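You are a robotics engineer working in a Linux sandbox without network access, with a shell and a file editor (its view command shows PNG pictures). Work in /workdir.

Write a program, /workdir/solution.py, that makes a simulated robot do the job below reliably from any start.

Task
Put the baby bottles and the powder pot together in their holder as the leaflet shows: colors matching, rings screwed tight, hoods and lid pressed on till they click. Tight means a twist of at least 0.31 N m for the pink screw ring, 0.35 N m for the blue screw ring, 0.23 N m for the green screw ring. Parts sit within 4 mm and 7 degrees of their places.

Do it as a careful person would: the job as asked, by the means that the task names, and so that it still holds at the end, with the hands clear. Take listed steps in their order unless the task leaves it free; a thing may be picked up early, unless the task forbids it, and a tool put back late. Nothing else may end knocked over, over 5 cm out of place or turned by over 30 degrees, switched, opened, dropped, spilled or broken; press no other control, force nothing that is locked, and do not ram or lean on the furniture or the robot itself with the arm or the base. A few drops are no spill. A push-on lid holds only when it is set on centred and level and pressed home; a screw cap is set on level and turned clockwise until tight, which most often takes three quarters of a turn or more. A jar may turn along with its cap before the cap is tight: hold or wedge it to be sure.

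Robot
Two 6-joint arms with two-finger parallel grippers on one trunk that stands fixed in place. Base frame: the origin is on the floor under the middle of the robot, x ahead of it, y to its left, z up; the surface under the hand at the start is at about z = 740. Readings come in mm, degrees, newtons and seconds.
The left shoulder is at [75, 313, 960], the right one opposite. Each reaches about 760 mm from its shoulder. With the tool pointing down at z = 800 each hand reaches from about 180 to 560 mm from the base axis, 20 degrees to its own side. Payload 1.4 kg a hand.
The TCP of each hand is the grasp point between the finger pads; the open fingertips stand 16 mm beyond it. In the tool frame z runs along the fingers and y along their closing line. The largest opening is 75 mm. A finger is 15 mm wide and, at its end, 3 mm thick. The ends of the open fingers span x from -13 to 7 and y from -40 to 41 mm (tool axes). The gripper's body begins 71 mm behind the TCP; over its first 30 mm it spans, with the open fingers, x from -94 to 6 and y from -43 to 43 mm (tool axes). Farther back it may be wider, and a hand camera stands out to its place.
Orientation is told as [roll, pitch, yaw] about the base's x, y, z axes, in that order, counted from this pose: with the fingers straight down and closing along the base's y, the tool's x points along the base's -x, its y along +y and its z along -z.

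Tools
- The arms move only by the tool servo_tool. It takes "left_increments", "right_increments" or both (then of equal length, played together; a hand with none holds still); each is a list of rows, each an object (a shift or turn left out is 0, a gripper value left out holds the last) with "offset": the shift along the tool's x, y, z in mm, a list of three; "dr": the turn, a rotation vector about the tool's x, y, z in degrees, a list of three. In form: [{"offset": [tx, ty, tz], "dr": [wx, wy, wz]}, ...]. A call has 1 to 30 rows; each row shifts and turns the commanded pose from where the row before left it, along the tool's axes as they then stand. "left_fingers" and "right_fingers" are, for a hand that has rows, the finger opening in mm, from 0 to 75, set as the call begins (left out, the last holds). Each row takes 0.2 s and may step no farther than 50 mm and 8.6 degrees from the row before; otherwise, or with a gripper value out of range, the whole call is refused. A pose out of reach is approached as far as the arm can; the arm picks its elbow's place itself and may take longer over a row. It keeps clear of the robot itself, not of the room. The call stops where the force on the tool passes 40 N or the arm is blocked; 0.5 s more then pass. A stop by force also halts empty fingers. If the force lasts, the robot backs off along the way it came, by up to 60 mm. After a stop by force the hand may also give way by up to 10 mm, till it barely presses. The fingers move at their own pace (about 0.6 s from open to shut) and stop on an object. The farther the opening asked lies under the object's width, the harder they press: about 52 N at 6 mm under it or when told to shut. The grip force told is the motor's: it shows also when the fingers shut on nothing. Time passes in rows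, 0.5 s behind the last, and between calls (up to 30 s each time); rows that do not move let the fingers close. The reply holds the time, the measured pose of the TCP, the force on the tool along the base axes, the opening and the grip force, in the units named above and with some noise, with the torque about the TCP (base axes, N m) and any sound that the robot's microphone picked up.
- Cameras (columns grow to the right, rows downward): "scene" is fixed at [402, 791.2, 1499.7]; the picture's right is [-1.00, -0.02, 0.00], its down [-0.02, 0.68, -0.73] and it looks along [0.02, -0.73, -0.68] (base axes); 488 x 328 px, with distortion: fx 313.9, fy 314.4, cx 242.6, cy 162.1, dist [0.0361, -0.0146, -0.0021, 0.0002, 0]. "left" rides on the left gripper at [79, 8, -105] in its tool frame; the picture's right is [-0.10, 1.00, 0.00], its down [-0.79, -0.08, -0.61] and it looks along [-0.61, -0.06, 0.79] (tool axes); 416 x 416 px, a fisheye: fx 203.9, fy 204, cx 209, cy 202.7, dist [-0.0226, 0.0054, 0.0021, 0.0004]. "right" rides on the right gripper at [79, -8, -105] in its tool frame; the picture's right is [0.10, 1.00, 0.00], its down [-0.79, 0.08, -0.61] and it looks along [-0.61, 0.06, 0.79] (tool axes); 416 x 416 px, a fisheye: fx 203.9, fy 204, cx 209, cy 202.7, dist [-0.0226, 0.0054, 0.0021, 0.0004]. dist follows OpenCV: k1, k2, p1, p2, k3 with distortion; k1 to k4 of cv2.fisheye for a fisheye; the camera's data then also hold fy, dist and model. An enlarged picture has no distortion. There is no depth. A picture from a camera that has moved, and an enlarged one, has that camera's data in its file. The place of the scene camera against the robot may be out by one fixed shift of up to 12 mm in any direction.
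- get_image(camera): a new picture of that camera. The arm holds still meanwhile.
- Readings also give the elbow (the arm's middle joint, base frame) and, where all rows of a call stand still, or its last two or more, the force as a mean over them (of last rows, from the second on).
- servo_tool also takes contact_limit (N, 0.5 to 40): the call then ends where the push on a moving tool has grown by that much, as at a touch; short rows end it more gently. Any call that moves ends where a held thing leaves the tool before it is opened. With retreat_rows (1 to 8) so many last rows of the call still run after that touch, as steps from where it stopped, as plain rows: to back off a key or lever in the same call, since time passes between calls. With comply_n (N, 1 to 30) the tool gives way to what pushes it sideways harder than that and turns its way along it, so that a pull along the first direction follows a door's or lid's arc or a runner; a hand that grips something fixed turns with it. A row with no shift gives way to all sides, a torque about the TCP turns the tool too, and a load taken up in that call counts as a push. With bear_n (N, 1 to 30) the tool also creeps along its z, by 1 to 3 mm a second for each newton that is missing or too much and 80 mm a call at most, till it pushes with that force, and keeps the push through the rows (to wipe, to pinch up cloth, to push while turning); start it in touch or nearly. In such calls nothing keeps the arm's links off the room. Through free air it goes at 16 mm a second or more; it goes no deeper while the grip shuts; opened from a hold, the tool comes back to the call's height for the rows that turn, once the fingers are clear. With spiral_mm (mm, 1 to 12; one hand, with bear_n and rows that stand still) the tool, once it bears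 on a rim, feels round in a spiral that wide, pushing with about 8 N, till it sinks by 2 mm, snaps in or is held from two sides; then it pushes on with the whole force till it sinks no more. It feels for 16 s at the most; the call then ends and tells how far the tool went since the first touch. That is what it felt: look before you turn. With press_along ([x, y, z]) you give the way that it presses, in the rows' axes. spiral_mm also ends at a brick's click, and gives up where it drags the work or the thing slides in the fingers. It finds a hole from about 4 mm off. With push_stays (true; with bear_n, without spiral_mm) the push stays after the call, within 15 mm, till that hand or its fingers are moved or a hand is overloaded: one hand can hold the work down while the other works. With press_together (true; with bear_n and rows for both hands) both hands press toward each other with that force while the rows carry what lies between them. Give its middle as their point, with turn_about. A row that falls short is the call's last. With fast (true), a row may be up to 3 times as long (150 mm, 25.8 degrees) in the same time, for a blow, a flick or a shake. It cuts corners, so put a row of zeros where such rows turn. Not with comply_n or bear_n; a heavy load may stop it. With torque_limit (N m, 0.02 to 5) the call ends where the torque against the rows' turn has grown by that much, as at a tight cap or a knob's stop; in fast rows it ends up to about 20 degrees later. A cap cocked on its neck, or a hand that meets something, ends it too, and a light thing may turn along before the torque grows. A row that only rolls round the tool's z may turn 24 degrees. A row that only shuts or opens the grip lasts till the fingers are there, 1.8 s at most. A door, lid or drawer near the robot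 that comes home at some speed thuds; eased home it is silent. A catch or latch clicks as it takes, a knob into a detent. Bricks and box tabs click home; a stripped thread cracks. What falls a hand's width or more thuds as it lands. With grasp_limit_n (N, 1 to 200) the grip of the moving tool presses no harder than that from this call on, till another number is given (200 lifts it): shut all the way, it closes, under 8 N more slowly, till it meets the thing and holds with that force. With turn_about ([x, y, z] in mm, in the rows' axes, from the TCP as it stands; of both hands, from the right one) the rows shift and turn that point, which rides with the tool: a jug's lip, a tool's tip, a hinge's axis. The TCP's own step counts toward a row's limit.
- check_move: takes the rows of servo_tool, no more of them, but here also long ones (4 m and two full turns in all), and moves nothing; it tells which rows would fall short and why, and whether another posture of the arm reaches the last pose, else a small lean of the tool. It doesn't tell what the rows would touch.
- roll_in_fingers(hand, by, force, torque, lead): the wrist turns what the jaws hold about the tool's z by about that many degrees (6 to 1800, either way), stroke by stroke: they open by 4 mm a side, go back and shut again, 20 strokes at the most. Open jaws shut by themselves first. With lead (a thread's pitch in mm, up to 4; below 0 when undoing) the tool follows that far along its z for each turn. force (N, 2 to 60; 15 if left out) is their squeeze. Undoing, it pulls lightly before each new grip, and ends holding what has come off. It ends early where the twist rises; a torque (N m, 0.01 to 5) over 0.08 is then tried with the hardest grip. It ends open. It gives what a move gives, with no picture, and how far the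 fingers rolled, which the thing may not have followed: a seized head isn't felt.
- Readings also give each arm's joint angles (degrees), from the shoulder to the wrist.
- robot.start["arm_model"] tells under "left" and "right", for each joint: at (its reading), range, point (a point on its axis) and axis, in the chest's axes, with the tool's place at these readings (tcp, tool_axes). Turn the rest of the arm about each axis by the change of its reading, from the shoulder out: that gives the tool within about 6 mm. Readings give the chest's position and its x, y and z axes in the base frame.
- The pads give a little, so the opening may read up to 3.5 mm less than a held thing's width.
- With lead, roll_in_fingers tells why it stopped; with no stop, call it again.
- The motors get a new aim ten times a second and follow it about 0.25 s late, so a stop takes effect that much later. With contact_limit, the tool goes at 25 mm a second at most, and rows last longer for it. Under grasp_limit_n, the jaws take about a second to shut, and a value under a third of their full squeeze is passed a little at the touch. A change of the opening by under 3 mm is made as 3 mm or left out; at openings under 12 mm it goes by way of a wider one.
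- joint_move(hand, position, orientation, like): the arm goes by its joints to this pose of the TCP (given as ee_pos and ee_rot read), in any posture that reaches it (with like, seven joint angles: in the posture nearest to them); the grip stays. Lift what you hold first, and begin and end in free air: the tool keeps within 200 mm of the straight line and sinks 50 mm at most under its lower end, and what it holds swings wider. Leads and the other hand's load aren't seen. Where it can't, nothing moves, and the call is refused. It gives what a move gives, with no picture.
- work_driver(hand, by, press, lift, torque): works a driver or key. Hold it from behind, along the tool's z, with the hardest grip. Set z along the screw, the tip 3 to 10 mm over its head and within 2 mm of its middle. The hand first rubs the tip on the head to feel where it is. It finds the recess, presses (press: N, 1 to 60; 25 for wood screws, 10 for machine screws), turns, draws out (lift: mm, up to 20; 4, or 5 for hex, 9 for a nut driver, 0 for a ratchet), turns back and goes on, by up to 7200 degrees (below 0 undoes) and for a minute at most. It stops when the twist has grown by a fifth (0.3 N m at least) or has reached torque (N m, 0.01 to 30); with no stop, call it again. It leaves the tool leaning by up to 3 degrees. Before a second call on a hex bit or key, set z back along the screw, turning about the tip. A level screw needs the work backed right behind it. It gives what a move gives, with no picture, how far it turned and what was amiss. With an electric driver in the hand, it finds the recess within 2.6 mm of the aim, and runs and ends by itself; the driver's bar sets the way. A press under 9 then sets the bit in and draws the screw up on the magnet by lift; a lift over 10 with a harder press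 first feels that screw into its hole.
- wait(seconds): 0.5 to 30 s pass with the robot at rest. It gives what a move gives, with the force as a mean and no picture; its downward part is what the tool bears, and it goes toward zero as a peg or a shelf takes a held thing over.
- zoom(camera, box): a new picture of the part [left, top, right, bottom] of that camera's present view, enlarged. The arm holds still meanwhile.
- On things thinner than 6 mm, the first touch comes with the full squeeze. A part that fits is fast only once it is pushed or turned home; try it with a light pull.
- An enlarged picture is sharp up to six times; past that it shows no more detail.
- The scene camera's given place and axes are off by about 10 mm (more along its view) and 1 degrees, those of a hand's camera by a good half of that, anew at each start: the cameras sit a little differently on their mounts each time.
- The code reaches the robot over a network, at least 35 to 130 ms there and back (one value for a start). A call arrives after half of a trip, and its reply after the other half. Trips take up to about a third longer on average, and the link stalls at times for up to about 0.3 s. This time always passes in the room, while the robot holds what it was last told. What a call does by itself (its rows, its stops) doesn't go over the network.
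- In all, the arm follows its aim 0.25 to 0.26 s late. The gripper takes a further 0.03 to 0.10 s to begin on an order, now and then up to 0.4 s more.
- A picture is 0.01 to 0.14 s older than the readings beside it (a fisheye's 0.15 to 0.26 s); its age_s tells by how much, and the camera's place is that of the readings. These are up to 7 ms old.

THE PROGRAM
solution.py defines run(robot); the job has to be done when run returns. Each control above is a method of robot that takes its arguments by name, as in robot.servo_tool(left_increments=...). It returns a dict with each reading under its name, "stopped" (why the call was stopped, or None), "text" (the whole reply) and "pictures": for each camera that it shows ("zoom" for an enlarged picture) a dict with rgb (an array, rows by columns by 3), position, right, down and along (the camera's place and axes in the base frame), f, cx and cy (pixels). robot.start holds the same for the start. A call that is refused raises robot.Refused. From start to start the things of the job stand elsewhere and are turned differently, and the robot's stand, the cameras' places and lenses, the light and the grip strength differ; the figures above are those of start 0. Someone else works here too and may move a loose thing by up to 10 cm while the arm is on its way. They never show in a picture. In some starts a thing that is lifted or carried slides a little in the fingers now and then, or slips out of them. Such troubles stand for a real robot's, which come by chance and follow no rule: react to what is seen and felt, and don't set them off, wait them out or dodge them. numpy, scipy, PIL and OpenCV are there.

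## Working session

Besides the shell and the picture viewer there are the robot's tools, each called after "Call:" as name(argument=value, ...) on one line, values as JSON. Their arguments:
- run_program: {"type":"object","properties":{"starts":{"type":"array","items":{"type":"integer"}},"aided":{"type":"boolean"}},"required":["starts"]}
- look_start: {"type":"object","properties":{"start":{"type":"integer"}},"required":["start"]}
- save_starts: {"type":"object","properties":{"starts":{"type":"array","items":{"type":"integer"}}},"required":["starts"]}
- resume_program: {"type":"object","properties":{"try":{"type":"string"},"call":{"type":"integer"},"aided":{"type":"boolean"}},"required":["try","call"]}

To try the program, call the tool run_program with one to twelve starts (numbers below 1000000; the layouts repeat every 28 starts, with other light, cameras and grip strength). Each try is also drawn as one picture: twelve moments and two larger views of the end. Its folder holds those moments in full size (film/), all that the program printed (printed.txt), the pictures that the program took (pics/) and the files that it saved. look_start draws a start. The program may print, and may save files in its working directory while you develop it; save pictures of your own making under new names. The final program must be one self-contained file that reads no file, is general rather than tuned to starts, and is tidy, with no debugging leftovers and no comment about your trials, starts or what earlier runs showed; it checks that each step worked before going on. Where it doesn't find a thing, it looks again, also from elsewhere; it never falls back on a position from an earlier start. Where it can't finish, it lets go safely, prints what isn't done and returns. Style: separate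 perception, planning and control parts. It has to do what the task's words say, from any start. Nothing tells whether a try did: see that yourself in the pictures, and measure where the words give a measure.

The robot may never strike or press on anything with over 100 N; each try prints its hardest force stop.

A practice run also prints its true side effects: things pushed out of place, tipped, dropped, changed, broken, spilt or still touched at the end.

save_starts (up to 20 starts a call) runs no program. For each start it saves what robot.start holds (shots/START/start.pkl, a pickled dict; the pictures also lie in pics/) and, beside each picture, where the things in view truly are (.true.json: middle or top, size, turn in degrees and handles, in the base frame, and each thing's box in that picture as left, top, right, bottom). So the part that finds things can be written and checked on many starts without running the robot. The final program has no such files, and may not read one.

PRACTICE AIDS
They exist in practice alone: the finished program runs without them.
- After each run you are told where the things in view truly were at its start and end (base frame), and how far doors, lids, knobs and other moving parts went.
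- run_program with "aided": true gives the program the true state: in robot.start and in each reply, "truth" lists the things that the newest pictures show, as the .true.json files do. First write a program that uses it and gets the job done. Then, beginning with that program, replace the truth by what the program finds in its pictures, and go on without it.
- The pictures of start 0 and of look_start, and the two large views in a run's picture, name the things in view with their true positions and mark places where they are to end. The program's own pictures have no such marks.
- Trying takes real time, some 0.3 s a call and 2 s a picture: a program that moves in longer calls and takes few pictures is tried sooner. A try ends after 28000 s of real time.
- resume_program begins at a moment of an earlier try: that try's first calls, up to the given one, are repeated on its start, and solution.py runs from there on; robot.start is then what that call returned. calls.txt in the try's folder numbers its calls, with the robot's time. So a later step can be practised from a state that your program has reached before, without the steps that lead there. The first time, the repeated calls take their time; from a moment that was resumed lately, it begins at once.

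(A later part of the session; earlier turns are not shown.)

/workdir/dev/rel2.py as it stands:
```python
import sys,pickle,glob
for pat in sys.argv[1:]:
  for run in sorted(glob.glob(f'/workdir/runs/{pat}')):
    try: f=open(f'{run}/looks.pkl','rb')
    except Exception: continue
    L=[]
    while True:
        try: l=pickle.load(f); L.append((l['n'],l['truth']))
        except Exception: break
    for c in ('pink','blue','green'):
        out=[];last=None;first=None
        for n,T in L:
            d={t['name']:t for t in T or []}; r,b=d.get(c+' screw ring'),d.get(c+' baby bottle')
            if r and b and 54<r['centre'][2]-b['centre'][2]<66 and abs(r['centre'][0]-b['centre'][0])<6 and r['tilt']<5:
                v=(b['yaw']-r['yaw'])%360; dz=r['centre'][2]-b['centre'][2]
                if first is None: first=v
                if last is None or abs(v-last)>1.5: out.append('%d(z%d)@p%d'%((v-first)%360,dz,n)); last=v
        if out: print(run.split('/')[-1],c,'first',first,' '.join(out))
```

```bash
cd /workdir; cat src/h_plan.py
```

```text
# =============================================================================
# Planning
# =============================================================================

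SPINS = np.arange(0.0, 360.0, 10.0)
BLOCKER_COST = 8.0
HOP_COST = 3.0
ROLLING = ("bottle", "feeder", "pot", "hood")
TWIST = 50.0
STAND_OFF = 140.0
OTHER = {"left": "right", "right": "left"}


@dataclass
class Handling:
    """How a kind of part is gripped and set in its place."""
    height: float   # of the grip on the part's axis
    depth: float    # of the grip beyond the TCP
    floor: float    # the height on the part that the fingertips stay over
    width: float
    opening: float
    force: float
    early: float    # how far over its last height it is let go
    gate: float     # how far over that it has to be centred
    lift: float     # how far over that it is clear of its stack
    leeway: float   # how far over that it may seem to be when it is in its place
    ease: float     # the lean of the tool that begins to make setting it in place harder
    leans: tuple = ((-60, 70),)
    skew: float = 0.0   # of the fingers' closing line against the square to the part's axis
    least: float = 0.0   # the opening that the fingers shut to at most

    def __post_init__(self):
        self.lean = np.concatenate([np.arange(low, high + 1, 2.5) for low, high in self.leans])
        lean = self.lean[:, None] + 0 * SPINS
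        tip = (FINGERTIP - self.depth) * np.cos(np.radians(lean)) + 8.0 * np.abs(np.sin(np.radians(lean)))
        height = np.maximum(self.height, self.floor + tip)
        rotations = about(2, SPINS) @ about(0, self.skew) @ tool_rotation(0.0, lean)
        self.grasps = pose(height[..., None] * Z, rotations) @ pose(-self.depth * Z)


HANDLING = {
    "bottle": Handling(72.0, 8.0, 0.0, 51.3, 68, 40, 0.0, 30, 55, 12.0, 28),
    "pot": Handling(40.0, 8.0, 30.0, 51.5, 68, 40, 0.0, 30, 55, 12.0, 28),
    "vent": Handling(87.5, 8.0, 0.0, 33.5, 48, 22, 8.0, 9, 100, 5.0, 40, ((-110, 135),)),
    "teat": Handling(9.0, 10.5, 6.0, 26.6, 44, 8, 0.0, 14, 40, 6.2, 16, least=24.5),
    "ring": Handling(7.0, 10.5, 2.5, 51.3, 66, 45, 6.4, 16, 62, 6.5, 15),
    "feeder": Handling(107.5, 8.0, 96.0, 51.3, 66, 59, 0.0, 30, 55, 12.0, 22),
    "hood": Handling(24.0, 6.0, 10.0, 50.3, 66, 40, 0.0, 13, 56, 7.5, 14),
    "lid": Handling(7.0, 10.5, 2.5, 51.3, 66, 59, 0.0, 13, 40, 6.0, 14),
    "well": Handling(12.0, 8.0, 5.0, 63.7, 74, 59, 0.0, 0, 45, 0.0, 45),
}
# Grips that only serve to bring a part out of a tight or a far place: a vent's tube, its head with the very
# fingertips, a ring's collar, a teat's tip, and the side of what has fallen over.
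SPARE_GRIPS = {
    **{kind: [replace(HANDLING[kind], leans=((-135, -62.5), (72.5, 135)))] for kind in ROLLING},
    "vent": [Handling(48.0, 11.5, 0.0, 7.4, 24, 22, 0.0, 0, 0, 0.0, 45, ((-135, -65), (82.5, 135))),
             *(replace(HANDLING["vent"], depth=10.5, opening=45, skew=skew) for skew in (-12.0, 12.0))],
    "ring": [Handling(18.0, 12.5, 13.8, 43.0, 58, 25, 0.0, 0, 0, 0.0, 45)],
    "teat": [Handling(29.0, 11.0, 0.0, 10.0, 32, 8, 0.0, 0, 0, 0.0, 45)],
}
# The second hand's grip on a feeder's body while the ring is tightened.
STEADYING = Handling(42.0, 1.0, 0.0, 51.3, 75, 59, 0.0, 0, 0, 0.0, 0, ((-90, -90),))


class Mishap(Exception):
    """A step did not go as planned."""


@dataclass
class Carry:
    """One hand takes a part and sets it down. grasp is the tool in the part's frame, end the tool's last pose."""
    hand: str
    part: Part
    handling: Handling
    lean: float
    grasp: np.ndarray
    goal: Part
    end: np.ndarray
    cost: float


@dataclass
class Hold:
    """A part in a hand. inside is its pose in tool axes now, taken the same at first, origin its former pose."""
    hand: str
    part: Part
    handling: Handling
    inside: np.ndarray
    taken: np.ndarray
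    origin: np.ndarray

    @property
    def foot(self):
        return self.inside[:3, 3]

    @property
    def skin(self):
        """The load's surface in tool axes; a well stands for the whole holder."""
        offsets = WELL_OFFSETS - WELL_OFFSETS[WELL_ORDER.index(self.part.colour)] if self.part.kind == "well" else [0]
        return np.vstack([apply(self.inside, self.part.shape.skin + offset * X) for offset in offsets])


def approach_height(part):
    """How far over its grasp the open fingers are clear of a part."""
    handling = HANDLING[part.kind]
    if part.axis[2] < 0.9:
        return max(45.0, part.shape.radius + 36)
    return max(handling.lift, 45.0, part.shape.height - handling.height + 22)


def strain(points):
    """A quick guess, for each hand, of how awkward it is to work at points on the table."""
    radius = np.array([length(flat(points - arm_base(hand))) for hand in SIDE])
    return (np.maximum(radius - 440, 0) / 90) ** 2 + (np.maximum(290 - radius, 0) / 60) ** 2


def cheapest(costs):
    return min(own.min() for own in costs.values())


def longest_run(flags):
    """First index and length of the longest run of true flags round a circle."""
    twice = np.r_[flags, flags]
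    return max(((i, int(np.argmin(np.r_[twice[i:i + len(flags)], False]))) for i in range(len(flags))),
               key=lambda run: run[1])


def hands_apart(hand, tools, other_tool):
    """The gap between the two open hands, for each pose of one of them."""
    (own, own_radii), (other, other_radii) = (gripper_balls(h, WIDEST) for h in (hand, OTHER[hand]))
    distances = length(apply(tools, own)[:, :, None] - apply(other_tool, other))
    return (distances - other_radii - own_radii[:, None]).min((1, 2))


def paced(hand, route, speed):
    """Joint angles along a route, one set for each row of at most speed mm."""
    knots = np.linspace(0, len(route) - 1, 24 * (len(route) - 1) + 1)
    fine = np.stack([np.interp(knots, np.arange(len(route)), column) for column in route.T], 1)
    poses = forward(hand, fine)
    steps = inverse(poses[:-1]) @ poses[1:]
    cost = np.maximum(length(steps[:, :3, 3]), 6.0 * length(turn_vector(steps[:, :3, :3])))
    done = np.r_[0, np.cumsum(cost + 1e-6)]
    count = int(np.ceil(done[-1] / speed))
    count += min(count - 1, 2)
    pace = np.minimum(np.minimum(np.arange(1, count + 1), np.arange(count, 0, -1)), 3.0)
    marks = np.cumsum(pace) / pace.sum() * done[-1]
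    return np.stack([np.interp(marks, done, column) for column in fine.T], 1)


class Planner:
    """Chooses grasps, resting places and ways for the arms.

    site holds the wells as they are to stand, stacks the kinds of part that go into each, and failed the carries
    that went wrong, so that they are next tried in another way. grace is by how much the margins are narrowed.
    """

    def __init__(self, models, room, parts):
        self.models, self.room, self.parts = models, room, parts
        self.site, self.stacks, self.failed, self.grace = self.wells, dict(STACKS), [], 0.0
        self.front = min(part.centre[0] for part in parts)

    @property
    def wells(self):
        return [part for part in self.parts if part.kind == "well"]

    def others(self, *parts):
        return [other for other in self.parts if other not in parts]

    def moving_with(self, part):
        return self.wells if part.kind == "well" else [part]

    def stack(self, well):
        return [well] + sorted((p for p in self.parts if p.well is well), key=lambda p: STEPS.index(p.kind))

    def later(self, part, well):
        """What will stand round a part when its turn comes."""
        step = STEPS.index(part.kind)
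        stacks = [Part(kind, own.colour, pose()).seated(own) for own in self.site for kind in self.stacks[own.colour]
                  if STEPS.index(kind) < step + (own is not well)]
        return self.site + stacks + [p for p in self.others(part) if p.loose and STEPS.index(p.kind) >= step]

    def gaps(self, hand, q, opening, obstacles, load=np.zeros((0, 3))):
        """How far the arm and its load stay from the table, the robot's body, the room and each obstacle."""
        middles, radii = gripper_balls(hand, opening)
        tools, joints = self.models[hand].tool(q), arm_chain(hand, q)[1]
        forearm = joints[:, 3:4] + np.array([[0.0], [0.25], [0.5]]) * (joints[:, 2:3] - joints[:, 3:4])
        points = np.concatenate([forearm, apply(tools, np.vstack([middles, load]))], 1)
        radii = np.r_[np.full(3, 38.0), radii, np.zeros(len(load))]
        gaps = np.full((3 + len(obstacles), len(q)), 99.0)
        gaps[0] = (points[..., 2] - TABLE - radii).min(1)
        gaps[1] = (body_distance(points) - radii)[:, 3:].min(1)
        gaps[2] = (self.room.distance(points) - radii).min(1)
        for row, part in zip(gaps[3:], obstacles):
            near = (length(points[:, ::3] - part.centre) < 150).any(1)
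            row[near] = (part.shape.distance(apply(inverse(part.pose), points[near])) - radii).min(1)
        return gaps

    def rate(self, hand, tools, lift, opening, obstacles, ease, under_way=False):
        """The cost of working at each tool pose, coming down from lift mm above it; inf where that can't be.

        A plan that is under way has narrower margins, so that it need not be given up for a small correction.
        """
        grace = min(self.grace + 3.0 * under_way, 6.0)
        q, high = self.models[hand].joints(tools), self.models[hand].nearest(shifted(tools, lift * Z), 2 * grace)
        room = np.minimum(joint_room(q), joint_room(high)) + grace / 2
        fit = (room > 2.5) & (np.minimum(q[..., 2], high[..., 2]) > 21 - grace) & (np.abs(tools[..., 2, 1]) < 0.65)
        costs = np.full(fit.shape, np.inf)
        if fit.any():
            q, gaps = q[fit], self.gaps(hand, q[fit], opening, obstacles) + grace
            price = np.r_[np.inf, np.inf, [BLOCKER_COST if part.loose else np.inf for part in obstacles]]
            leaning = (angle_between(tools[fit][:, :3, 2], -Z) / ease) ** 2 + 6 * tools[fit][:, 2, 1] ** 2
            cramped = 1.5 * ramp(room[fit], 14, 2) ** 2 + 0.3 * (q[:, 5] / 90) ** 2
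            stretched = 2 * ramp(q[:, 2], 55, 21) ** 2 + 4 * ramp(q[:, 2], 40, 21) ** 2
            crowded = (2 * ramp(gaps[1:], 16, 2) ** 2 + np.where(gaps[1:] < 2, price[:, None], 0)).sum(0)
            costs[fit] = np.where(gaps[0] < max(1.5, grace - 2), np.inf, leaning + cramped + stretched + crowded)
        return costs

    def picks(self, part, obstacles, handling=None):
        """For each hand, the costs of taking the part or of setting it down there, by lean and spin."""
        handling = handling or HANDLING[part.kind]
        tools = part.frame @ handling.grasps
        askew = np.abs(SPINS % 180 - 90) * (part.kind == "well")   # the holder is best gripped along its length
        tools[:, askew > 30] = np.nan
        if part.kind == "well":
            obstacles = obstacles + [part.at(part.pose @ pose(way * WELL_PITCH * X)) for way in (-1, 1)]
        return {hand: self.rate(hand, tools, approach_height(part), handling.opening, obstacles, 45) + (askew / 15) ** 2
                for hand in SIDE}

    def seats(self, goal, obstacles):
        handling = HANDLING[goal.kind]
        tools = shifted(goal.frame @ handling.grasps, handling.early * Z)
        blind = 4 * ramp(handling.lean, 58, 75)[:, None]   # the camera then looks past the stack
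        return {hand: self.rate(hand, tools, handling.lift, handling.opening, obstacles, handling.ease) + blind
                for hand in SIDE}

    def still_fits(self, carry):
        """Whether a carry's grasp can be taken as things now stand."""
        part, opening = carry.part, carry.handling.opening
        obstacles = [p.at(p.pose, fixed=True) for p in self.others(*self.moving_with(part))]
        tools = (part.frame @ carry.grasp)[None]
        return np.isfinite(self.rate(carry.hand, tools, 30.0, opening, obstacles, 45, True)[0])

    def stance(self, hold, goal, now):
        """The tool pose that sets a held part down at its goal, not far from the pose now; None if there is none."""
        handling, spins = hold.handling, np.arange(0.0, 1 if goal.kind == "well" else 360, 5.0)
        tools = goal.frame @ pose(rotation=about(2, spins)) @ inverse(hold.inside)
        tips = apply(tools[0], gripper_balls(hold.hand, handling.width)[0])[:, 2].min()
        tools = shifted(tools, Z * (handling.early if goal.well else np.clip(TABLE + 2 - tips, 0, 8)))
        obstacles = [p.at(p.pose, fixed=True) for p in self.others(*self.moving_with(hold.part))]
        lift, ease = (handling.lift, handling.ease) if goal.well else (30.0, 45)
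        costs = self.rate(hold.hand, tools, lift, handling.opening, obstacles, ease, True)
        costs += angle_between(tools[:, :3, 0], now[:3, 0]) / 120
        return tools[costs.argmin()] if np.isfinite(costs.min()) else None

    def refuge(self, hold, now):
        """A tool pose that puts a held part back where it was, or else on a free place of the table."""
        part = hold.part.at(hold.origin)
        places = [[part]] if part.skin[:, 2].min() < TABLE + 12 else []
        if part.loose:
            places += itertools.islice(self.resting_places(hold.part), 60)
        stances = (self.stance(replace(hold, inside=inside), rest, now)
                   for inside in (hold.inside, hold.taken) for ways in places for rest in ways)
        return next((tool for tool in stances if tool is not None), None)

    def touch(self, part):
        """The hand and the tool pose with which shut fingertips best rest on a part's top."""
        top = part.foot + part.shape.height * Z
        tools = pose(top, tool_rotation(SPINS, np.arange(0.0, 41.0, 5.0)[:, None])) @ pose(-FINGERTIP * Z)
        obstacles = [other for other in self.others(part) if other.well is not part.well]
        costs = {hand: self.rate(hand, tools, 30.0, 0.0, obstacles, 15) for hand in SIDE}
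        hand = min(costs, key=lambda own: costs[own].min())
        if np.isinf(costs[hand].min()):
            raise Mishap("there is no room to press it")
        return hand, tools.reshape(-1, 4, 4)[costs[hand].argmin()]

    def viewpoint(self, hold, hover, top, tried):
        """A new tool pose near hover from which the camera looks down on a stack's top, past what the hand holds."""
        model, gripper = self.models[hold.hand], gripper_blocks(hold.handling.width)
        offsets = [radius * direction(SPINS[::3]) + height * Z for radius, height in ((52, 5), (52, 40), (30, 40))]
        tools = shifted(hover, np.vstack(offsets + [5 * Z]))
        q, rim = model.joints(tools), top.centre + (top.shape.radius + 4) * direction(SPINS[::2])
        gaps = self.gaps(hold.hand, np.nan_to_num(q), hold.handling.width, self.others(hold.part), hold.skin).min(0)
        costs = 3 * ramp(joint_room(q), 8, 0) + 99 * (joint_room(q) < 0) + 20 * ramp(gaps, 16, 0) ** 2
        costs += sum(2.0 * (length((tools - tool)[:, :3, 3]) < 40) for tool in tried)
        for index, tool in enumerate(tools):
            camera = tool @ model.mount
            sight = top.centre - camera[:3, 3]
            bodies = [(block, tool) for block in gripper] + [(hold.part.shape, tool @ hold.inside)]
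            costs[index] += (6 * occluded(camera[:3, 3], rim, bodies).mean() + (tool - hover)[2, 3] / 60
                             + ((angle_between(sight, -Z) - 14) / 22) ** 2 + (angle_between(sight, camera[:3, 2]) / 45) ** 4)
        return tools[costs.argmin()]

    def join(self, part, picks, goal, places, handling=None):
        """The best carry. Both ends share the lean; only for the holder they share the spin, too."""
        handling, options = handling or HANDLING[part.kind], []
        for hand in SIDE:
            rest = places[hand] if part.kind == "well" else places[hand].min(1, keepdims=True)
            total = picks[hand] + rest
            for failed in (carry for carry in self.failed if carry.part is part and carry.hand == hand):
                total = total + 1.5 * ramp(np.abs(handling.lean - failed.lean), 12, 0)[:, None]
            row, spin = np.unravel_index(total.argmin(), total.shape)
            last = spin if part.kind == "well" else places[hand][row].argmin()
            end = shifted(goal.frame @ handling.grasps[row, last], handling.early * Z * bool(goal.well))
            options.append(Carry(hand, part, handling, handling.lean[row], handling.grasps[row, spin], goal, end,
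                                 total[row, spin]))
        return min(options, key=lambda carry: carry.cost)

    def resting_places(self, part, well=None, reserved=np.zeros((0, 3))):
        """Free places on the table for a part on its way to a well, the most promising first."""
        spots = np.array(box(np.arange(self.front, 620, 22.0), np.arange(-500, 501, 22.0), [TABLE]))
        taken = np.vstack([other.skin for other in self.others(part) + self.site] + [reserved])
        margin = np.minimum(length(flat(spots[:, None] - taken)).min(1), self.room.space(spots) + 6) - part.shape.reach
        promise = ((strain(part.centre)[:, None] + 0.4 * strain(spots)).min(0) + length(spots - part.centre) / 600
                   + (strain((well or part).foot)[:, None] + strain(spots)).min(0) + 2 * ramp(margin, 70, 15) ** 2)
        lying = part.kind == "vent" or part.kind in ROLLING and abs(part.axis[2]) < 0.9
        promise[(margin < 18) | (length(flat(spots - part.centre)) < 45) & (not lying)] = np.inf
        while np.isfinite(promise.min()):
            spot = spots[promise.argmin()]
            promise[length(spots - spot) < 40] = np.inf
            ways = [part.at(resting_pose(spot - part.shape.centre[2] * direction(azimuth), azimuth,
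                                         *(FALLEN_RESTS | USUAL_RESTS)[part.kind][0])) for azimuth in SPINS[::2] if lying]
            yield [part.at(pose(spot))][:part.kind != "vent"] + [
                way for way in ways
                if self.room.space(way.skin).min() > 10 and length(flat(way.skin[:, None] - taken)).min() > 14]

    def hop(self, part, reserved=np.zeros((0, 3))):
        """The carry to a resting place from which the part gets to its well best, at the cost of both."""
        well, others = self.well_for(part), self.others(part)
        grips = [(handling, self.picks(part, others, handling))
                 for handling in [HANDLING[part.kind]] + SPARE_GRIPS.get(part.kind, [])]
        handling, picks = min(grips, key=lambda grip: cheapest(grip[1]) + 3 * (grip is not grips[0]))
        later, goal = self.later(part, well), part.seated(well)
        seats, options = self.seats(goal, later), []
        for ways in itertools.islice(self.resting_places(part, well, reserved), 50 * np.isfinite(cheapest(picks))):
            for rest in ways:
                carry = self.join(part, picks, rest, self.picks(rest, others, handling), handling)
                if np.isfinite(carry.cost):
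                    carry.cost += min(self.join(rest, self.picks(rest, later), goal, seats).cost, 15.0)
                    options.append(carry)
            if len(options) >= (10 if part.axis[2] > 0.9 and part.kind != "vent" else 40):
                break
        return min(options, key=lambda carry: carry.cost, default=None)

    def well_for(self, part):
        """The well that a loose part is meant for: the one it is over, or else by its rank from right to left."""
        alike = sorted((p for p in self.parts if p.loose and p.name == part.name), key=lambda p: p.centre[1])
        filled = [p.well.colour for p in self.parts if p.kind == part.kind and p.well]
        colours = [c for c in WELL_ORDER if (part.kind, part.colour) in kit({c: self.stacks[c]}) and c not in filled]
        wells = sorted((well for well in self.site if well.colour in colours), key=lambda well: well.foot[1])
        under = [w for w in wells if length(flat(w.foot - part.centre)) < 22 and part.centre[2] > TABLE + 70]
        return (under + [wells[alike.index(part)]])[0]

    def unblocked(self, carry, depth=0):
        """The carry itself or, where a loose part is in its way, the carry that takes that one aside."""
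        if carry is None or not np.isfinite(carry.cost) or depth > 3:
            raise Mishap("there is no way to take it")
        obstacles = [part for part in self.others(carry.part) if part.loose]
        tools = np.array([carry.part.frame @ carry.grasp, carry.end])
        opening = carry.handling.opening
        gaps = self.gaps(carry.hand, self.models[carry.hand].joints(tools), opening, obstacles)[3:].min(1)
        if gaps.min(initial=99) >= 2:
            return carry
        blocker = obstacles[gaps.argmin()]
        reserved = apply(tools, gripper_balls(carry.hand, opening)[0]).reshape(-1, 3)
        return self.unblocked(self.hop(blocker, reserved), depth + 1)

    def somehow(self, plan, *arguments):
        """What a way of planning yields, with narrower margins if nothing else helps."""
        for grace in (0.0, 2.5, 5.0):
            self.grace = grace
            with suppress(Mishap):
                return plan(*arguments)
        raise Mishap("there is no way to take it")

    def next_carry(self, part, hops):
        """The next carry on a loose part's way into the holder; hops tells how many it has had."""
        well, others = self.well_for(part), self.others(part)
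        picks, goal = self.picks(part, others), part.seated(well)
        carry = self.join(part, picks, goal, self.seats(goal, others))
        if carry.cost > HOP_COST * (1 + hops) + cheapest(picks) or np.isinf(carry.cost):
            hop = self.hop(part)
            if hop and hop.cost + HOP_COST * (1 + hops) < carry.cost:
                carry = hop
        return self.unblocked(carry)

    def rescue(self):
        """A carry that brings out a part which could not be taken once the holder is filled, if there is one."""
        for part in (p for p in self.parts if p.loose):
            well = self.well_for(part)
            later = cheapest(self.picks(part, self.later(part, well)))
            if later > 5 and later > 2 + cheapest(self.picks(part, self.others(part))):
                return self.unblocked(self.hop(part))
        return None

    def site_costs(self, feet):
        """For holders whose wells stand at the given feet, a guess of what the job would cost."""
        radius = np.array([length(flat(feet - arm_base(hand))) for hand in SIDE])
        screwing = ((np.maximum(radius - 440, 0) / 45) ** 2 + (np.maximum(290 - radius, 0) / 30) ** 2).min(0)
        costs = screwing[:, :3].sum(1) + 3 * (ramp(self.room.distance(feet + 60 * Z), 130, 50) ** 2).sum(1)
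        for part in (p for p in self.parts if p.loose):
            there = strain(feet[:, WELL_ORDER.index(self.well_for(part).colour)])
            direct = (np.maximum(strain(part.centre)[:, None], there) + 2 * there).min(0)
            costs += np.minimum(direct, HOP_COST + strain(part.centre).min() + 2 * there.min(0))
            gap = length(flat(feet[:, :, None] - part.skin[::3])).min((1, 2)) - 50
            costs += HOP_COST * np.where(gap < 6, 1.0, 0.2 * ramp(gap, 50, 6))
        return costs

    def holder_carry(self):
        """Chooses where the holder is to stand and tells the next carry toward that; none if it stands well."""
        wells = self.site = self.wells
        poses = np.array(box(np.arange(self.front, 540, 15.0), np.arange(-300, 301, 20.0), np.arange(-180, 180, 10.0)))
        feet = flat(poses)[:, None] + WELL_OFFSETS[:, None] * direction(poses[:, 2:]) + wells[0].foot[2] * Z
        swing = np.abs(wrap(poses[:, 2] - heading(wells[0].pose[:3, 0])))
        keep = (self.room.space(feet).min(1) > 48) & (swing < 115) & (feet[..., 0].min(1) >= self.front)
        costs = self.site_costs(feet[keep]) + 2 * HOP_COST + swing[keep] / 60
        staying = self.site_costs(np.array([[well.foot for well in wells]]))[0]
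        picks = {index: self.picks(wells[index], self.others(*wells)) for index in (1, 2)}
        for place in poses[keep][np.argsort(costs)[:min(200, np.sum(costs < staying))]]:
            site = holder_wells(flat(place), place[2])
            in_way = [part for part in self.others(*wells)
                      if min(length(flat(part.skin - well.foot)).min() for well in site) < 56]
            rest = [part for part in self.others(*wells, *in_way)]
            carry = min((self.join(wells[i], picks[i], site[i], self.picks(site[i], rest)) for i in picks),
                        key=lambda option: option.cost)
            if np.isfinite(carry.cost):
                self.site = site
                if not in_way:
                    return self.unblocked(carry)
                return self.unblocked(self.hop(in_way[0]))
        if staying > costs.min(initial=np.inf) + 25:
            raise Mishap("the holder is out of reach")
        return None

    @staticmethod
    def detours(start, goal):
        """Ways between two sets of joint angles, from the straight one to those that rise or draw the arm in."""
        up = np.array([0, -1, 0, 1, 0, 0])
        rises = sorted(itertools.product((0, 6, 13, 22), repeat=2), key=sum)
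        for first, second in rises:
            yield [start + first * up, goal + second * up]
        for drawn_in in ([10, 90, 70], [-8, 85, 80]):
            for first, second in rises:
                middle = [np.r_[q[0], drawn_in, 90, q[5]] for q in (start, goal)]
                yield [start + first * up, *middle, goal + second * up]

    def route(self, hand, start, goal, opening, obstacles, load, upright=None):
        """Joint angles on the clearest way through the air. upright is an axis of the tool that has to stay so."""
        model, best = self.models[hand], (-np.inf, None)
        for knots in self.detours(start, goal):
            knots = np.clip(knots, JOINT_MIN + 1, JOINT_MAX - 1)
            path = np.vstack([start, paced(hand, np.vstack([start, knots, goal]), 20.0)])
            tools = model.tool(path)
            if upright is not None:
                level = model.joints(turned(tools, align(tools[:, :3, :3] @ upright, Z), tools[:, :3, 3]))[1:-1]
                path[1:-1] = np.where(joint_room(level)[:, None] > 0, level, path[1:-1])
            gaps = self.gaps(hand, path, opening, obstacles, load)
            gone = np.r_[0, np.cumsum(length(np.diff(tools[:, :3, 3], axis=0)))]
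            wanted = np.minimum(gaps[:, :1] + 0.1 * gone, gaps[:, -1:] + 0.1 * (gone[-1] - gone)).clip(max=25)
            score = (gaps - wanted).min() + 3
            if score > best[0] + 1:
                best = (score, path[1:])
            if score >= 0:
                break
        return best[1]

    def stroke(self, ring, hands=SIDE):
        """The hand and the tool poses of the best clockwise stroke round a ring."""
        handling, options = HANDLING["ring"], []
        tools = ring.frame @ handling.grasps[np.isin(handling.lean, np.arange(0, 46, 5))]
        obstacles = [part for part in self.others(ring) if part.well is not ring.well]
        for hand in hands:
            for row, costs in zip(tools, self.rate(hand, tools, 50.0, handling.opening, obstacles, 20)):
                first, count = longest_run(costs < min(costs.min() + 3, BLOCKER_COST))
                run = (first + np.arange(count))[::-1][:19] % len(SPINS)
                if count > 4:
                    options.append((600 / (10 * len(run) - 10) + costs[run].mean(), hand, row[run]))
        if not options:
            raise Mishap("there is no room to turn it")
        return min(options, key=lambda option: option[0])[1:]

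    def lifting(self, feeder):
        """The carry that takes a feeder out of its well and back into it."""
        others = self.others(feeder)
        return self.unblocked(self.join(feeder, self.picks(feeder, others), feeder, self.seats(feeder, others)))

    def margins(self, hand, tools, obstacles, load=np.zeros((0, 3))):
        """For each pose of the open hand, the lesser of the degrees left to its joints and of the mm left round it."""
        q = self.models[hand].joints(tools)
        room = np.minimum(joint_room(q), np.nan_to_num(q[:, 2]) - 21)
        if room.max() > 0:
            room[room > 0] = np.minimum(room[room > 0], self.gaps(hand, q[room > 0], WIDEST, obstacles, load).min(0) - 15)
        return room

    def meeting(self, hold):
        """Where in the air a held feeder is best twisted: the pose of the tool that holds it and that of the other.

        The feeder leans toward the side of the hand on its ring, so that both hands come from above.
        """
        helper, obstacles, count = OTHER[hold.hand], self.others(hold.part), len(SPINS)
        grips, holds = pose(rotation=about(2, SPINS)) @ inverse(hold.inside), STEADYING.grasps[0]
        swept = (np.arange(count)[:, None] - np.arange(int(TWIST / 10) + 1)) % count
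        apart = hands_apart(hold.hand, grips, holds[0])[swept].min(-1)
        apart = apart[(np.arange(count) - np.arange(count)[:, None]) % count]
        options = []
        for x, y, z, azimuth in itertools.product((340, 390), (-40, 40), (930, 985, 1040), (105, 125)):
            frame = pose([x, y, z], about(2, SIDE[hold.hand] * azimuth) @ about(1, 45)) @ pose(-hold.part.shape.centre)
            twisting = self.margins(hold.hand, frame @ grips, obstacles, hold.skin)[swept].min(-1)
            steadying = np.min([self.margins(helper, frame @ holds @ pose(-back * Z), obstacles) + back / 20
                                for back in (0, STAND_OFF / 2, STAND_OFF)], 0)
            scores = np.minimum(np.minimum(steadying[:, None], twisting), apart - 12)
            spin, own = np.unravel_index(scores.argmax(), scores.shape)
            if scores.max() > 2:
                options.append((min(scores.max(), 14) - z / 40, frame @ grips[own], frame @ holds[spin]))
        if not options:
            raise Mishap("there is no room for both hands")
        return max(options, key=lambda option: option[0])[1:]
```

```bash
cd /workdir; cat dev/lg.sh; cat dev/tw.py; cat exp/z_teat.py; cd dev; OMP_NUM_THREADS=1 python3 rel2.py '054*'; python3 tw.py '054*'
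```

```text
#!/bin/bash
# lg.sh run pattern before after [max]; only the best of several fits of one picture is shown
f=/workdir/runs/$1/log.txt; [ -f $f ] || f=$(ls /workdir/runs/$1*/log.txt | head -1)
python3 - "$f" <<'P' | grep -m${5:-1} -B$3 -A$4 -E "$2" | cut -c1-${W:-200}
import sys,re
L=[re.sub(r' M \[[^]]*\]|(left|right)_fingers=0|\.0\b|array','',re.sub(r' +',' ',l).replace('[ ','[').replace(' ]',']')).replace('grasp_limit_n','g').replace('fit_tilted','ft').strip() for l in open(sys.argv[1])]
out=[]
for l in L:
    m=re.search(r'~ ft (pic\d+).*score (\S+)',l)
    if m and out:
        p=re.search(r'~ ft (pic\d+).*score (\S+)',out[-1])
        if p and p[1]==m[1]:
            if float(m[2])>float(p[2]): out[-1]=l
            out[-1]=out[-1].rstrip('+')+'+'
            continue
    out.append(l)
try: print('\n'.join(out))
except BrokenPipeError: pass
P
import sys,re,glob
for pat in sys.argv[1:]:
  for run in sorted(glob.glob(f'/workdir/runs/{pat}')):
    try: L=open(run+'/log.txt').read().split('\n')
    except Exception: continue
    out=[]; kind=None
    for i,l in enumerate(L):
        m=re.search(r'take [LR] Carry\((\w+) \w+ (\w+)@',l)
        if m: kind=m[2]; hand=m[1][0]
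        m=re.search(r'grasp_limit_n=(\d+).* lean (-?\d+) .* w (\S+)',l)
        if m and kind=='teat': out.append(f'| {hand} g{m[1]} l{m[2]} w{m[3]}')
        m=re.search(r'lowered \[(.*)\]',l)
        if m and kind=='teat': out.append('%.0f%s'%(float(m[1].split()[2]),'' if 'True' in L[i-1] else '!'))
        if kind=='teat' and 'MISHAP' in l and out and out[-1]!='X': out.append('X')
    if out: print(run[14:],' '.join(out))

def run(robot):
    job = Job(robot); _S['job'] = job; job.take_stock(); pl = job.planner
    H = HANDLING['teat']
    for least in (26.0, 25.0, 24.0, 23.0, 24.5):
        H.least = least
        part = min((p for p in job.parts if p.kind == 'teat'), key=lambda p: strain(p.centre).min())
        picks = pl.picks(part, pl.others(part)); c = pl.join(part, picks, part.at(part.pose), picks); arm = job.arms[c.hand]
        try:
            if not job.take(arm, c): continue
            say = lambda t: print(least, t, arm.opening, arm.reading('grasp_force'), job.hold.inside[:3, 3].round(1), (100 * job.hold.inside[:3, 2]).round())
            say('taken'); job.look_at_held(arm); say('seen'); here = arm.tool
            job.travel(arm, shifted(here, [0, -120, 90])); job.travel(arm, here); job.look_at_held(arm); say('shaken')
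            job.lay_down(arm, pl.stance(job.hold, part.at(job.hold.origin), arm.tool))
            arm.shut(H); print('empty', arm.opening, arm.reading('grasp_force'))
        except Mishap as m: print(least, m); job.let_go()
054_start33 pink first 160.0 0(z62)@p189 233(z56)@p192 248(z57)@p197
054_start33 blue first 294.0 0(z62)@p208 232(z56)@p211 249(z56)@p216
054_start33 green first 95.0 0(z62)@p170 233(z56)@p173 247(z57)@p178
054_start35 pink first 354.0 0(z62)@p182 231(z56)@p185 248(z56)@p190
054_start35 blue first 270.0 0(z62)@p163 230(z56)@p166 249(z57)@p171
054_start35 green first 280.0 0(z62)@p201 232(z56)@p204 251(z56)@p209
054_start39 pink first 226.0 0(z62)@p196 230(z56)@p199 244(z56)@p204
054_start39 blue first 100.0 0(z62)@p223 231(z56)@p226 247(z56)@p231
054_start40 pink first 259.0 0(z62)@p199 232(z56)@p202 249(z56)@p207
054_start40 blue first 57.0 0(z62)@p180 231(z56)@p183 249(z56)@p188
054_start33 | r g4 l13 w24.2 X | r g4 l-8 w22.6 8! 0 | r g4 l5 w20.1 0 | r g4 l5 w24.5 -4
054_start35 | r g4 l3 w20.0 | r g4 l5 w22.1 -1 | r g4 l17 w22.6 2 | r g4 l25 w22.1 1
054_start39 | r g4 l-16 w22.0 12! 6 | l g4 l27 w22.3 -0 | r g4 l7 w20.9 8! 6! 6 X
054_start40 | r g4 l15 w22.5 8! -0! 3 X | r g4 l5 w20.1 -4 | r g4 l7 w22.5 6
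```

```bash
cd /workdir; cat src/b_models.py | sed -n 1,260p
```

```text
# =============================================================================
# Models of the parts and of the gripper
# =============================================================================

def box(xs, ys, zs):
    return list(itertools.product(xs, ys, zs))


def along(corners, spacing):
    """Points about evenly spread along a polyline, with its direction at each."""
    corners = np.asarray(corners, float)
    points, tangents = [], []
    for a, b in zip(corners, corners[1:]):
        count = max(1, int(round(length(b - a) / spacing)))
        points.append(a + np.outer((np.arange(count) + 0.5) / count, b - a))
        tangents.append(np.tile(unit(b - a), (count, 1)))
    return np.vstack(points), np.vstack(tangents)


class Shape:
    """A body of revolution. Its profile runs (radius, height) from the bottom, round the outside.

    painted lists the profile's segments that bear the part's colour (all, if left out), faint those on which it
    only shows from close by. The largest patch of that colour has its middle at the height mark and shows an area
    of about patch mm2; vivid tells how saturated it looks. bulk is the profile of what else must not be touched.
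    soft is the width at which a part is gripped that gives in the fingers.
    """
    HALO = 50
    SWELL = 1.012   # colours bleed, so that a part looks a little wider than it is

    def __init__(self, profile, patch, mark, painted=None, faint=(), centre=None, bulk=(), vivid=1.0, soft=0.0):
        self.profile = np.array(profile, float) * [self.SWELL, 1.0]
        self.start, self.end = self.profile[:-1], self.profile[1:]
        step = unit(self.end - self.start)
        self.normal = np.c_[step[:, 1], -step[:, 0]]
        count = len(self.start)
        self.painted = np.isin(np.arange(count), range(count) if painted is None else painted)
        self.faint = np.isin(np.arange(count), faint)
        self.radius, self.height = self.profile.max(0)
        self.middle, self.span = self.height / 2 * Z, np.hypot(self.radius, self.height / 2)
        self.patch, self.mark, self.vivid, self.soft = patch, mark * Z, vivid, soft
        self.centre = (self.height / 2 if centre is None else centre) * Z
        rim = np.vstack([along(line, 0.5)[0] for line in (profile, bulk) if len(line)])
        widths = np.full(int(self.height) + 2 * self.HALO, -1.0)
        np.maximum.at(widths, np.round(rim[:, 1]).astype(int) + self.HALO, rim[:, 0])
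        self.reach = widths.max()
        self.distances = ndimage.distance_transform_edt(np.arange(self.reach + self.HALO) > widths[:, None] + 0.5)
        levels = np.flatnonzero(widths >= 0)
        levels = np.unique(np.r_[levels[::15], levels[-1], np.flatnonzero(widths == self.reach)[[0, -1]]])
        self.skin = np.vstack([widths[z] * direction(np.arange(0, 360, 30)) + (z - self.HALO) * Z for z in levels])

    def distance(self, points):
        """About how far points in the shape's own frame lie from it."""
        z, r = points[..., 2] + self.HALO + 0.5, np.hypot(points[..., 0], points[..., 1]) + 0.5
        near_z, near_r = np.clip(z, 0, len(self.distances) - 1), np.minimum(r, self.distances.shape[1] - 1)
        return self.distances[near_z.astype(int), near_r.astype(int)] + np.maximum(np.abs(z - near_z), r - near_r)

    def hit(self, eye, rays):
        """For each ray from the eye: its multiple at the first hit (inf if none) and the segment."""
        (r0, z0), (r1, z1) = self.start.T, self.end.T
        level = z0 == z1
        slope = (r1 - r0) / np.where(level, 1.0, z1 - z0)
        rise = np.where(np.abs(rays[:, 2:]) < 1e-9, 1e-9, rays[:, 2:])
        at_eye = r0 + slope * (eye[2] - z0)
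        a = np.sum(rays[:, :2] ** 2, 1)[:, None] - (slope * rise) ** 2
        b = (rays[:, :2] @ eye[:2])[:, None] - slope * rise * at_eye
        c = eye[:2] @ eye[:2] - at_eye ** 2
        root = np.sqrt(np.where(b * b - a * c >= 0, b * b - a * c, np.nan))
        a = np.where(np.abs(a) < 1e-12, 1e-12, a)
        t = np.stack([(-b - root) / a, (-b + root) / a])
        z = eye[2] + t * rise
        t = np.where((t > 0) & ((z - z0) * (z - z1) <= 0), t, np.inf).min(0)
        plane = (z0 - eye[2]) / rise
        r = np.hypot(eye[0] + plane * rays[:, :1], eye[1] + plane * rays[:, 1:2])
        t = np.where(level, np.where((plane > 0) & ((r - r0) * (r - r1) <= 0), plane, np.inf), t)
        return t.min(1), t.argmin(1)

    def edges(self, eye, spacing):
        """Points and tangents of the rims and outlines that may show from the eye."""
        points, tangents = [], []
        for i in range(1, len(self.start)):
            r, z = self.profile[i]
            before, after = self.normal[i - 1], self.normal[i]
            ring = direction(np.linspace(0, 360, int(np.clip(6.3 * r / spacing, 8, 90)), endpoint=False))
            rim = r * ring + z * Z
            sight = eye - rim
            faces = [n[0] * np.sum(ring * sight, 1) + n[1] * sight[:, 2] > 0 for n in (before, after)]
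            marked = before @ after < 0.75 or self.painted[i - 1] != self.painted[i]
            shows = (faces[0] != faces[1]) | (faces[0] & marked)
            points.append(rim[shows])
            tangents.append(np.cross(Z, ring[shows]))
        for a, b, n in zip(self.start, self.end, self.normal):
            if n[0] < 0.05:
                continue
            cosine = (n[0] * a[0] + n[1] * (a[1] - eye[2])) / (n[0] * max(length(eye[:2]), 1e-6))
            count = int(min(length(b - a) / spacing, 30))
            if abs(cosine) < 1 and count:
                r, z = (a + np.outer((np.arange(count) + 0.5) / count, b - a)).T
                for sign in (-1, 1):
                    out = direction(heading(eye) + sign * np.degrees(np.arccos(cosine)))
                    points.append(np.outer(r, out) + np.outer(z, Z))
                    tangents.append(np.tile(unit((b - a)[0] * out + (b - a)[1] * Z), (count, 1)))
        return np.vstack(points), np.vstack(tangents)


# A feeder is a bottle with its vent, teat and ring on, once the ring is screwed down.
SHAPES = {
    "bottle": Shape([(0, 0), (24.4, 0), (25.9, 1.5), (25.9, 11.5), (26.1, 18.5), (26, 70.2), (26.1, 81.7),
                     (26, 85.5), (17.9, 98), (17.9, 112), (15.9, 112), (15.9, 98), (0, 98)],
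                    560, 76, painted=[3, 5], centre=80, bulk=[(26, 0), (26, 92)], vivid=0.6),
    "pot": Shape([(0, 0), (24.5, 0), (26, 1.5), (26, 52), (21.8, 52), (21.8, 61), (18.6, 61), (18.6, 52),
                  (0, 52)], 3200, 32, centre=50),
    "vent": Shape([(0, 0), (2.5, 0.6), (3.9, 3.3), (3.9, 79.3), (11.1, 79.3), (14.1, 85), (17, 85), (17, 90),
                   (8.55, 90), (8.55, 98.2), (7.2, 100.2), (0, 100.2)], 1050, 72, centre=87.5),
    "teat": Shape([(0, 0), (17.5, 0), (17.5, 2.5), (13.4, 2.5), (13.4, 12), (12.4, 15.7), (10, 19.5), (7, 23),
                   (5.5, 27), (5.1, 28.5), (5.6, 31.5), (3.5, 36), (0, 36)],
                  700, 11, painted=range(3, 12), faint=range(3), centre=8, soft=27.1),
    "ring": Shape([(19, 0), (26, 0), (26, 13.3), (21.9, 13.3), (21.9, 21.5), (14.3, 21.5), (14.3, 13.3),
                   (19, 13.3), (19, 0)], 1900, 11, centre=15),
    "feeder": Shape([(0, 0), (24.4, 0), (25.9, 1.5), (25.9, 11.5), (26.1, 18.5), (26, 70.2), (26.1, 81.7), (26, 85.5),
                     (17.9, 98), (17.9, 101.3), (26, 101.3), (26, 114.6), (21.9, 114.6), (21.9, 122.8), (13.4, 122.8),
                     (13.4, 129), (10, 136.5), (5.5, 144), (5.6, 148.5), (3.5, 153), (0, 153)],
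                    1500, 112, painted=[3, 5, 9, 10, 11, 12, 13], centre=108, bulk=[(26, 0), (26, 110)], vivid=0.7),
    "hood": Shape([(0, 0), (26, 0), (25.4, 41), (23, 43), (12, 44.5), (0, 45)], 3000, 23, centre=30, soft=51.4),
    "lid": Shape([(0, 0), (26, 0), (26, 11), (25, 12), (0, 12)], 2200, 6),
    "well": Shape([(27.2, 0), (32, 0), (32, 26), (30, 26), (27.2, 23.5), (27.2, 0)], 2200, 13, centre=20,
                  bulk=[(50, -8), (50, 0)]),
}
PLATE = 8.0
WELL_PITCH = 80.0
WELL_ORDER = ("pink", "blue", "green", "yellow")
WELL_OFFSETS = WELL_PITCH * (np.arange(4) - 1.5)
BOTTLE_COLOURS = WELL_ORDER[:3]
# The leaflet's order, and how high over its well's floor each part ends.
SEATS = {"pot": 0.0, "bottle": 0.0, "vent": 27.0, "teat": 117.0, "feeder": 0.0, "ring": 101.3, "lid": 52.0,
         "hood": 114.6}
STEPS = list(SEATS)
STACKS = {**dict.fromkeys(BOTTLE_COLOURS, ("bottle", "vent", "teat", "ring", "hood")), "yellow": ("pot", "lid")}
OWN_COLOURS = {"pot": "cream", "vent": "teal", "teat": "amber"}


def kit(stacks):
    """The kind and colour of each part that the stacks are made of."""
    return [(kind, OWN_COLOURS.get(kind, colour)) for colour, kinds in stacks.items() for kind in ("well", *kinds)]


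KIT = kit(STACKS)


@dataclass(eq=False)
class Part:
    """A thing of the set. Its pose's z runs along its axis; well is the one that it sits in, once it does."""
    kind: str
    colour: str
    pose: np.ndarray
    well: "Part" = None

    @property
    def shape(self):
        return SHAPES[self.kind]

    @property
    def foot(self):
        return self.pose[:3, 3]

    @property
    def centre(self):
        return apply(self.pose, self.shape.centre)

    @property
    def axis(self):
        return self.pose[:3, 2]

    @property
    def skin(self):
        return apply(self.pose, self.shape.skin)

    @property
    def name(self):
        return f"{self.colour} {self.kind}"

    @property
    def loose(self):
        return self.kind != "well" and self.well is None

    @property
    def frame(self):
        """The pose with its y level, and upright if it nearly is. A well keeps its x along the holder."""
        if self.axis[2] > 0.97:
            return pose(self.centre - self.shape.centre, about(2, heading(self.pose[:3, 0]) * (self.kind == "well")))
        return pose(self.foot, about(2, heading(self.axis)) @ about(1, angle_between(self.axis, Z)))

    def at(self, place, fixed=False):
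        """A copy at another pose; a fixed one doesn't count as loose."""
        return Part(self.kind, self.colour, place, self.well or (self if fixed else None))

    def seated(self, well):
        return Part(self.kind, self.colour, pose(well.foot + SEATS[self.kind] * Z), well)


class Block:
    """A convex body, given by its corners."""

    def __init__(self, corners):
        self.middle = np.mean(corners, 0)
        self.span = length(corners - self.middle).max()
        self.planes = np.unique(ConvexHull(corners).equations.round(6), axis=0)

    def hit(self, eye, rays):
        toward = rays @ self.planes[:, :3].T
        t = -(self.planes[:, :3] @ eye + self.planes[:, 3]) / np.where(np.abs(toward) < 1e-9, 1e-9, toward)
        enter, leave = np.where(toward < 0, t, -np.inf).max(1), np.where(toward >= 0, t, np.inf).min(1)
        return np.where((enter < leave) & (enter > 0), enter, np.inf), np.zeros(len(rays), int)


# One finger in tool axes, with y counted outward from its pad. The edges are those that its camera sees.
FINGER_EDGES = ([(-45.3, 1.9, -30), (-35.1, 1.2, -19), (-25, 0.5, -8), (-17.8, 0, 0), (-13.4, 0, 5), (-7.9, 0, 12)],
                [(7.5, 0.5, 13), (7.5, 2, 13)],
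                [(7.5, 2.5, 11), (7.7, 3.5, 4), (7.4, 5, -3), (7.4, 6.7, -13), (8.3, 12, -28), (8.2, 18.3, -43)])
FINGER_PIECES = (box([-8, 8], [-0.3, 3], [14]) + box([-30, 8], [-0.3, 7.2], [-13]),
                 box([-30, 8], [0, 7.2], [-13]) + box([-96, 9], [1, 28], [-58, -72]) + box([-96], [1, 12], [-46]))
PALM = (Block(box([-96, 10], [-48, 48], [-103, -62])), Block(box([-75, -12], [-32, 32], [-230, -100])))
FINGERTIP = 15.0
WIDEST = 75.0


def finger_points(points, opening):
    """Points of one finger as they lie on both fingers at an opening."""
    shifted_out = np.asarray(points, float) + opening / 2 * Y
    return np.vstack([shifted_out, shifted_out * [1, -1, 1]])


def gripper_blocks(opening):
    pieces = [half for piece in FINGER_PIECES for half in np.split(finger_points(piece, opening), 2)]
    return [Block(piece) for piece in pieces] + list(PALM)


# Sections of a finger as (z, lowest x, thickness).
FINGER_SECTIONS = ((FINGERTIP, -7, 2.5), (7, -12, 3), (-2, -19, 5), (-11, -28, 6.5), (-20, -36, 9), (-30, -45, 12),
                   (-35, -62, 14), (-40, -79, 17), (-46, -96, 20), (-58, -96, 28))


def body_distance(points):
    """About how far points lie from the robot's mast, from its deck and from the bases of its arms."""
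    x, y, z = np.moveaxis(points, -1, 0)
    deck, base = np.stack([x - 176, z - 854]), np.stack([np.hypot(x - 60, np.abs(y) - 300) - 72, z - 1000])
    return np.min([x - 110] + [np.hypot(*np.maximum(d, 0)) + np.minimum(d.max(0), 0) for d in (deck, base)], 0)


def gripper_balls(hand, opening):
    """Middles (tool axes) and radii of balls that together stand for the fingers, palm, wrist and camera."""
    finger = [(x, y, z) for z, low, thickness in FINGER_SECTIONS
              for x in np.linspace(low, 8, int((8 - low) / 13) + 2) for y in (0, thickness)]
    palm = box(np.linspace(-86, 0, 6), np.linspace(-38, 38, 5), [-72, -93])
    wrist = box([-44], [0], [-125, -166, -200])
    camera = [(x, 8 * SIDE[hand], -126) for x in (15, 35, 55)] + [(82, 8 * SIDE[hand], -122)]
    radii = 2 * len(finger) * [0] + len(palm) * [11] + len(wrist) * [38] + [14, 14, 14, 18]
    return np.vstack([finger_points(finger, opening), palm, wrist, camera]), np.array(radii, float)
```

```bash
cd /workdir; W=190 dev/lg.sh 054_start40 'seat R.*|seat L' 0 0 40 2>/dev/null | head -30; echo; grep -n "MISHAP" runs/054_start40/log.txt | head -20
```

```text
232.4 #127 seat L yellow well@[372.1 138. 768.]/0
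232.4 #127 sight_seat L yellow well@[372.1 138. 768.]/0
--
339.1 #195 seat L blue well@[369.6 -19.4 768.]/0
339.1 #195 sight_seat L blue well@[369.6 -19.4 768.]/0
--
377.9 #221 seat L pink well@[370.1 -99.9 768.]/0
377.9 #221 sight_seat L pink well@[370.1 -99.9 768.]/0
--
423.2 #253 seat L green well@[371.9 60.1 768.]/0
423.2 #253 sight_seat L green well@[371.9 60.1 768.]/0
--
479.2 #281 seat R blue well@[374. -19.6 768.]/0
479.2 #281 sight_seat R blue well@[374. -19.6 768.]/0
--
554.7 #323 seat R green well@[374.7 60.4 768.]/0
554.7 #323 sight_seat R green well@[374.7 60.4 768.]/0
--
670 #372 seat L pink well@[371.5 -101.6 768.]/0
670 #372 sight_seat L pink well@[371.5 -101.6 768.]/0
--
710.3 #397 seat R green well@[374.7 64.9 768.]/0
710.3 #397 sight_seat R green well@[374.7 64.9 768.]/0
--
729.1 #411 sight_seat R green well@[359.6 67.9 768.]/0
--
742.7 #423 sight_seat R green well@[365.4 65.8 768.]/0
--
829.5 #480 seat R pink well@[372.7 -98.3 768.]/0
829.5 #480 sight_seat R pink well@[372.7 -98.3 768.]/0

114: 268.5 #152    MISHAP it slipped out of the fingers
443: 758.0 #438      MISHAP it does not sit right
444: 758.0 #438    MISHAP it does not sit right
```

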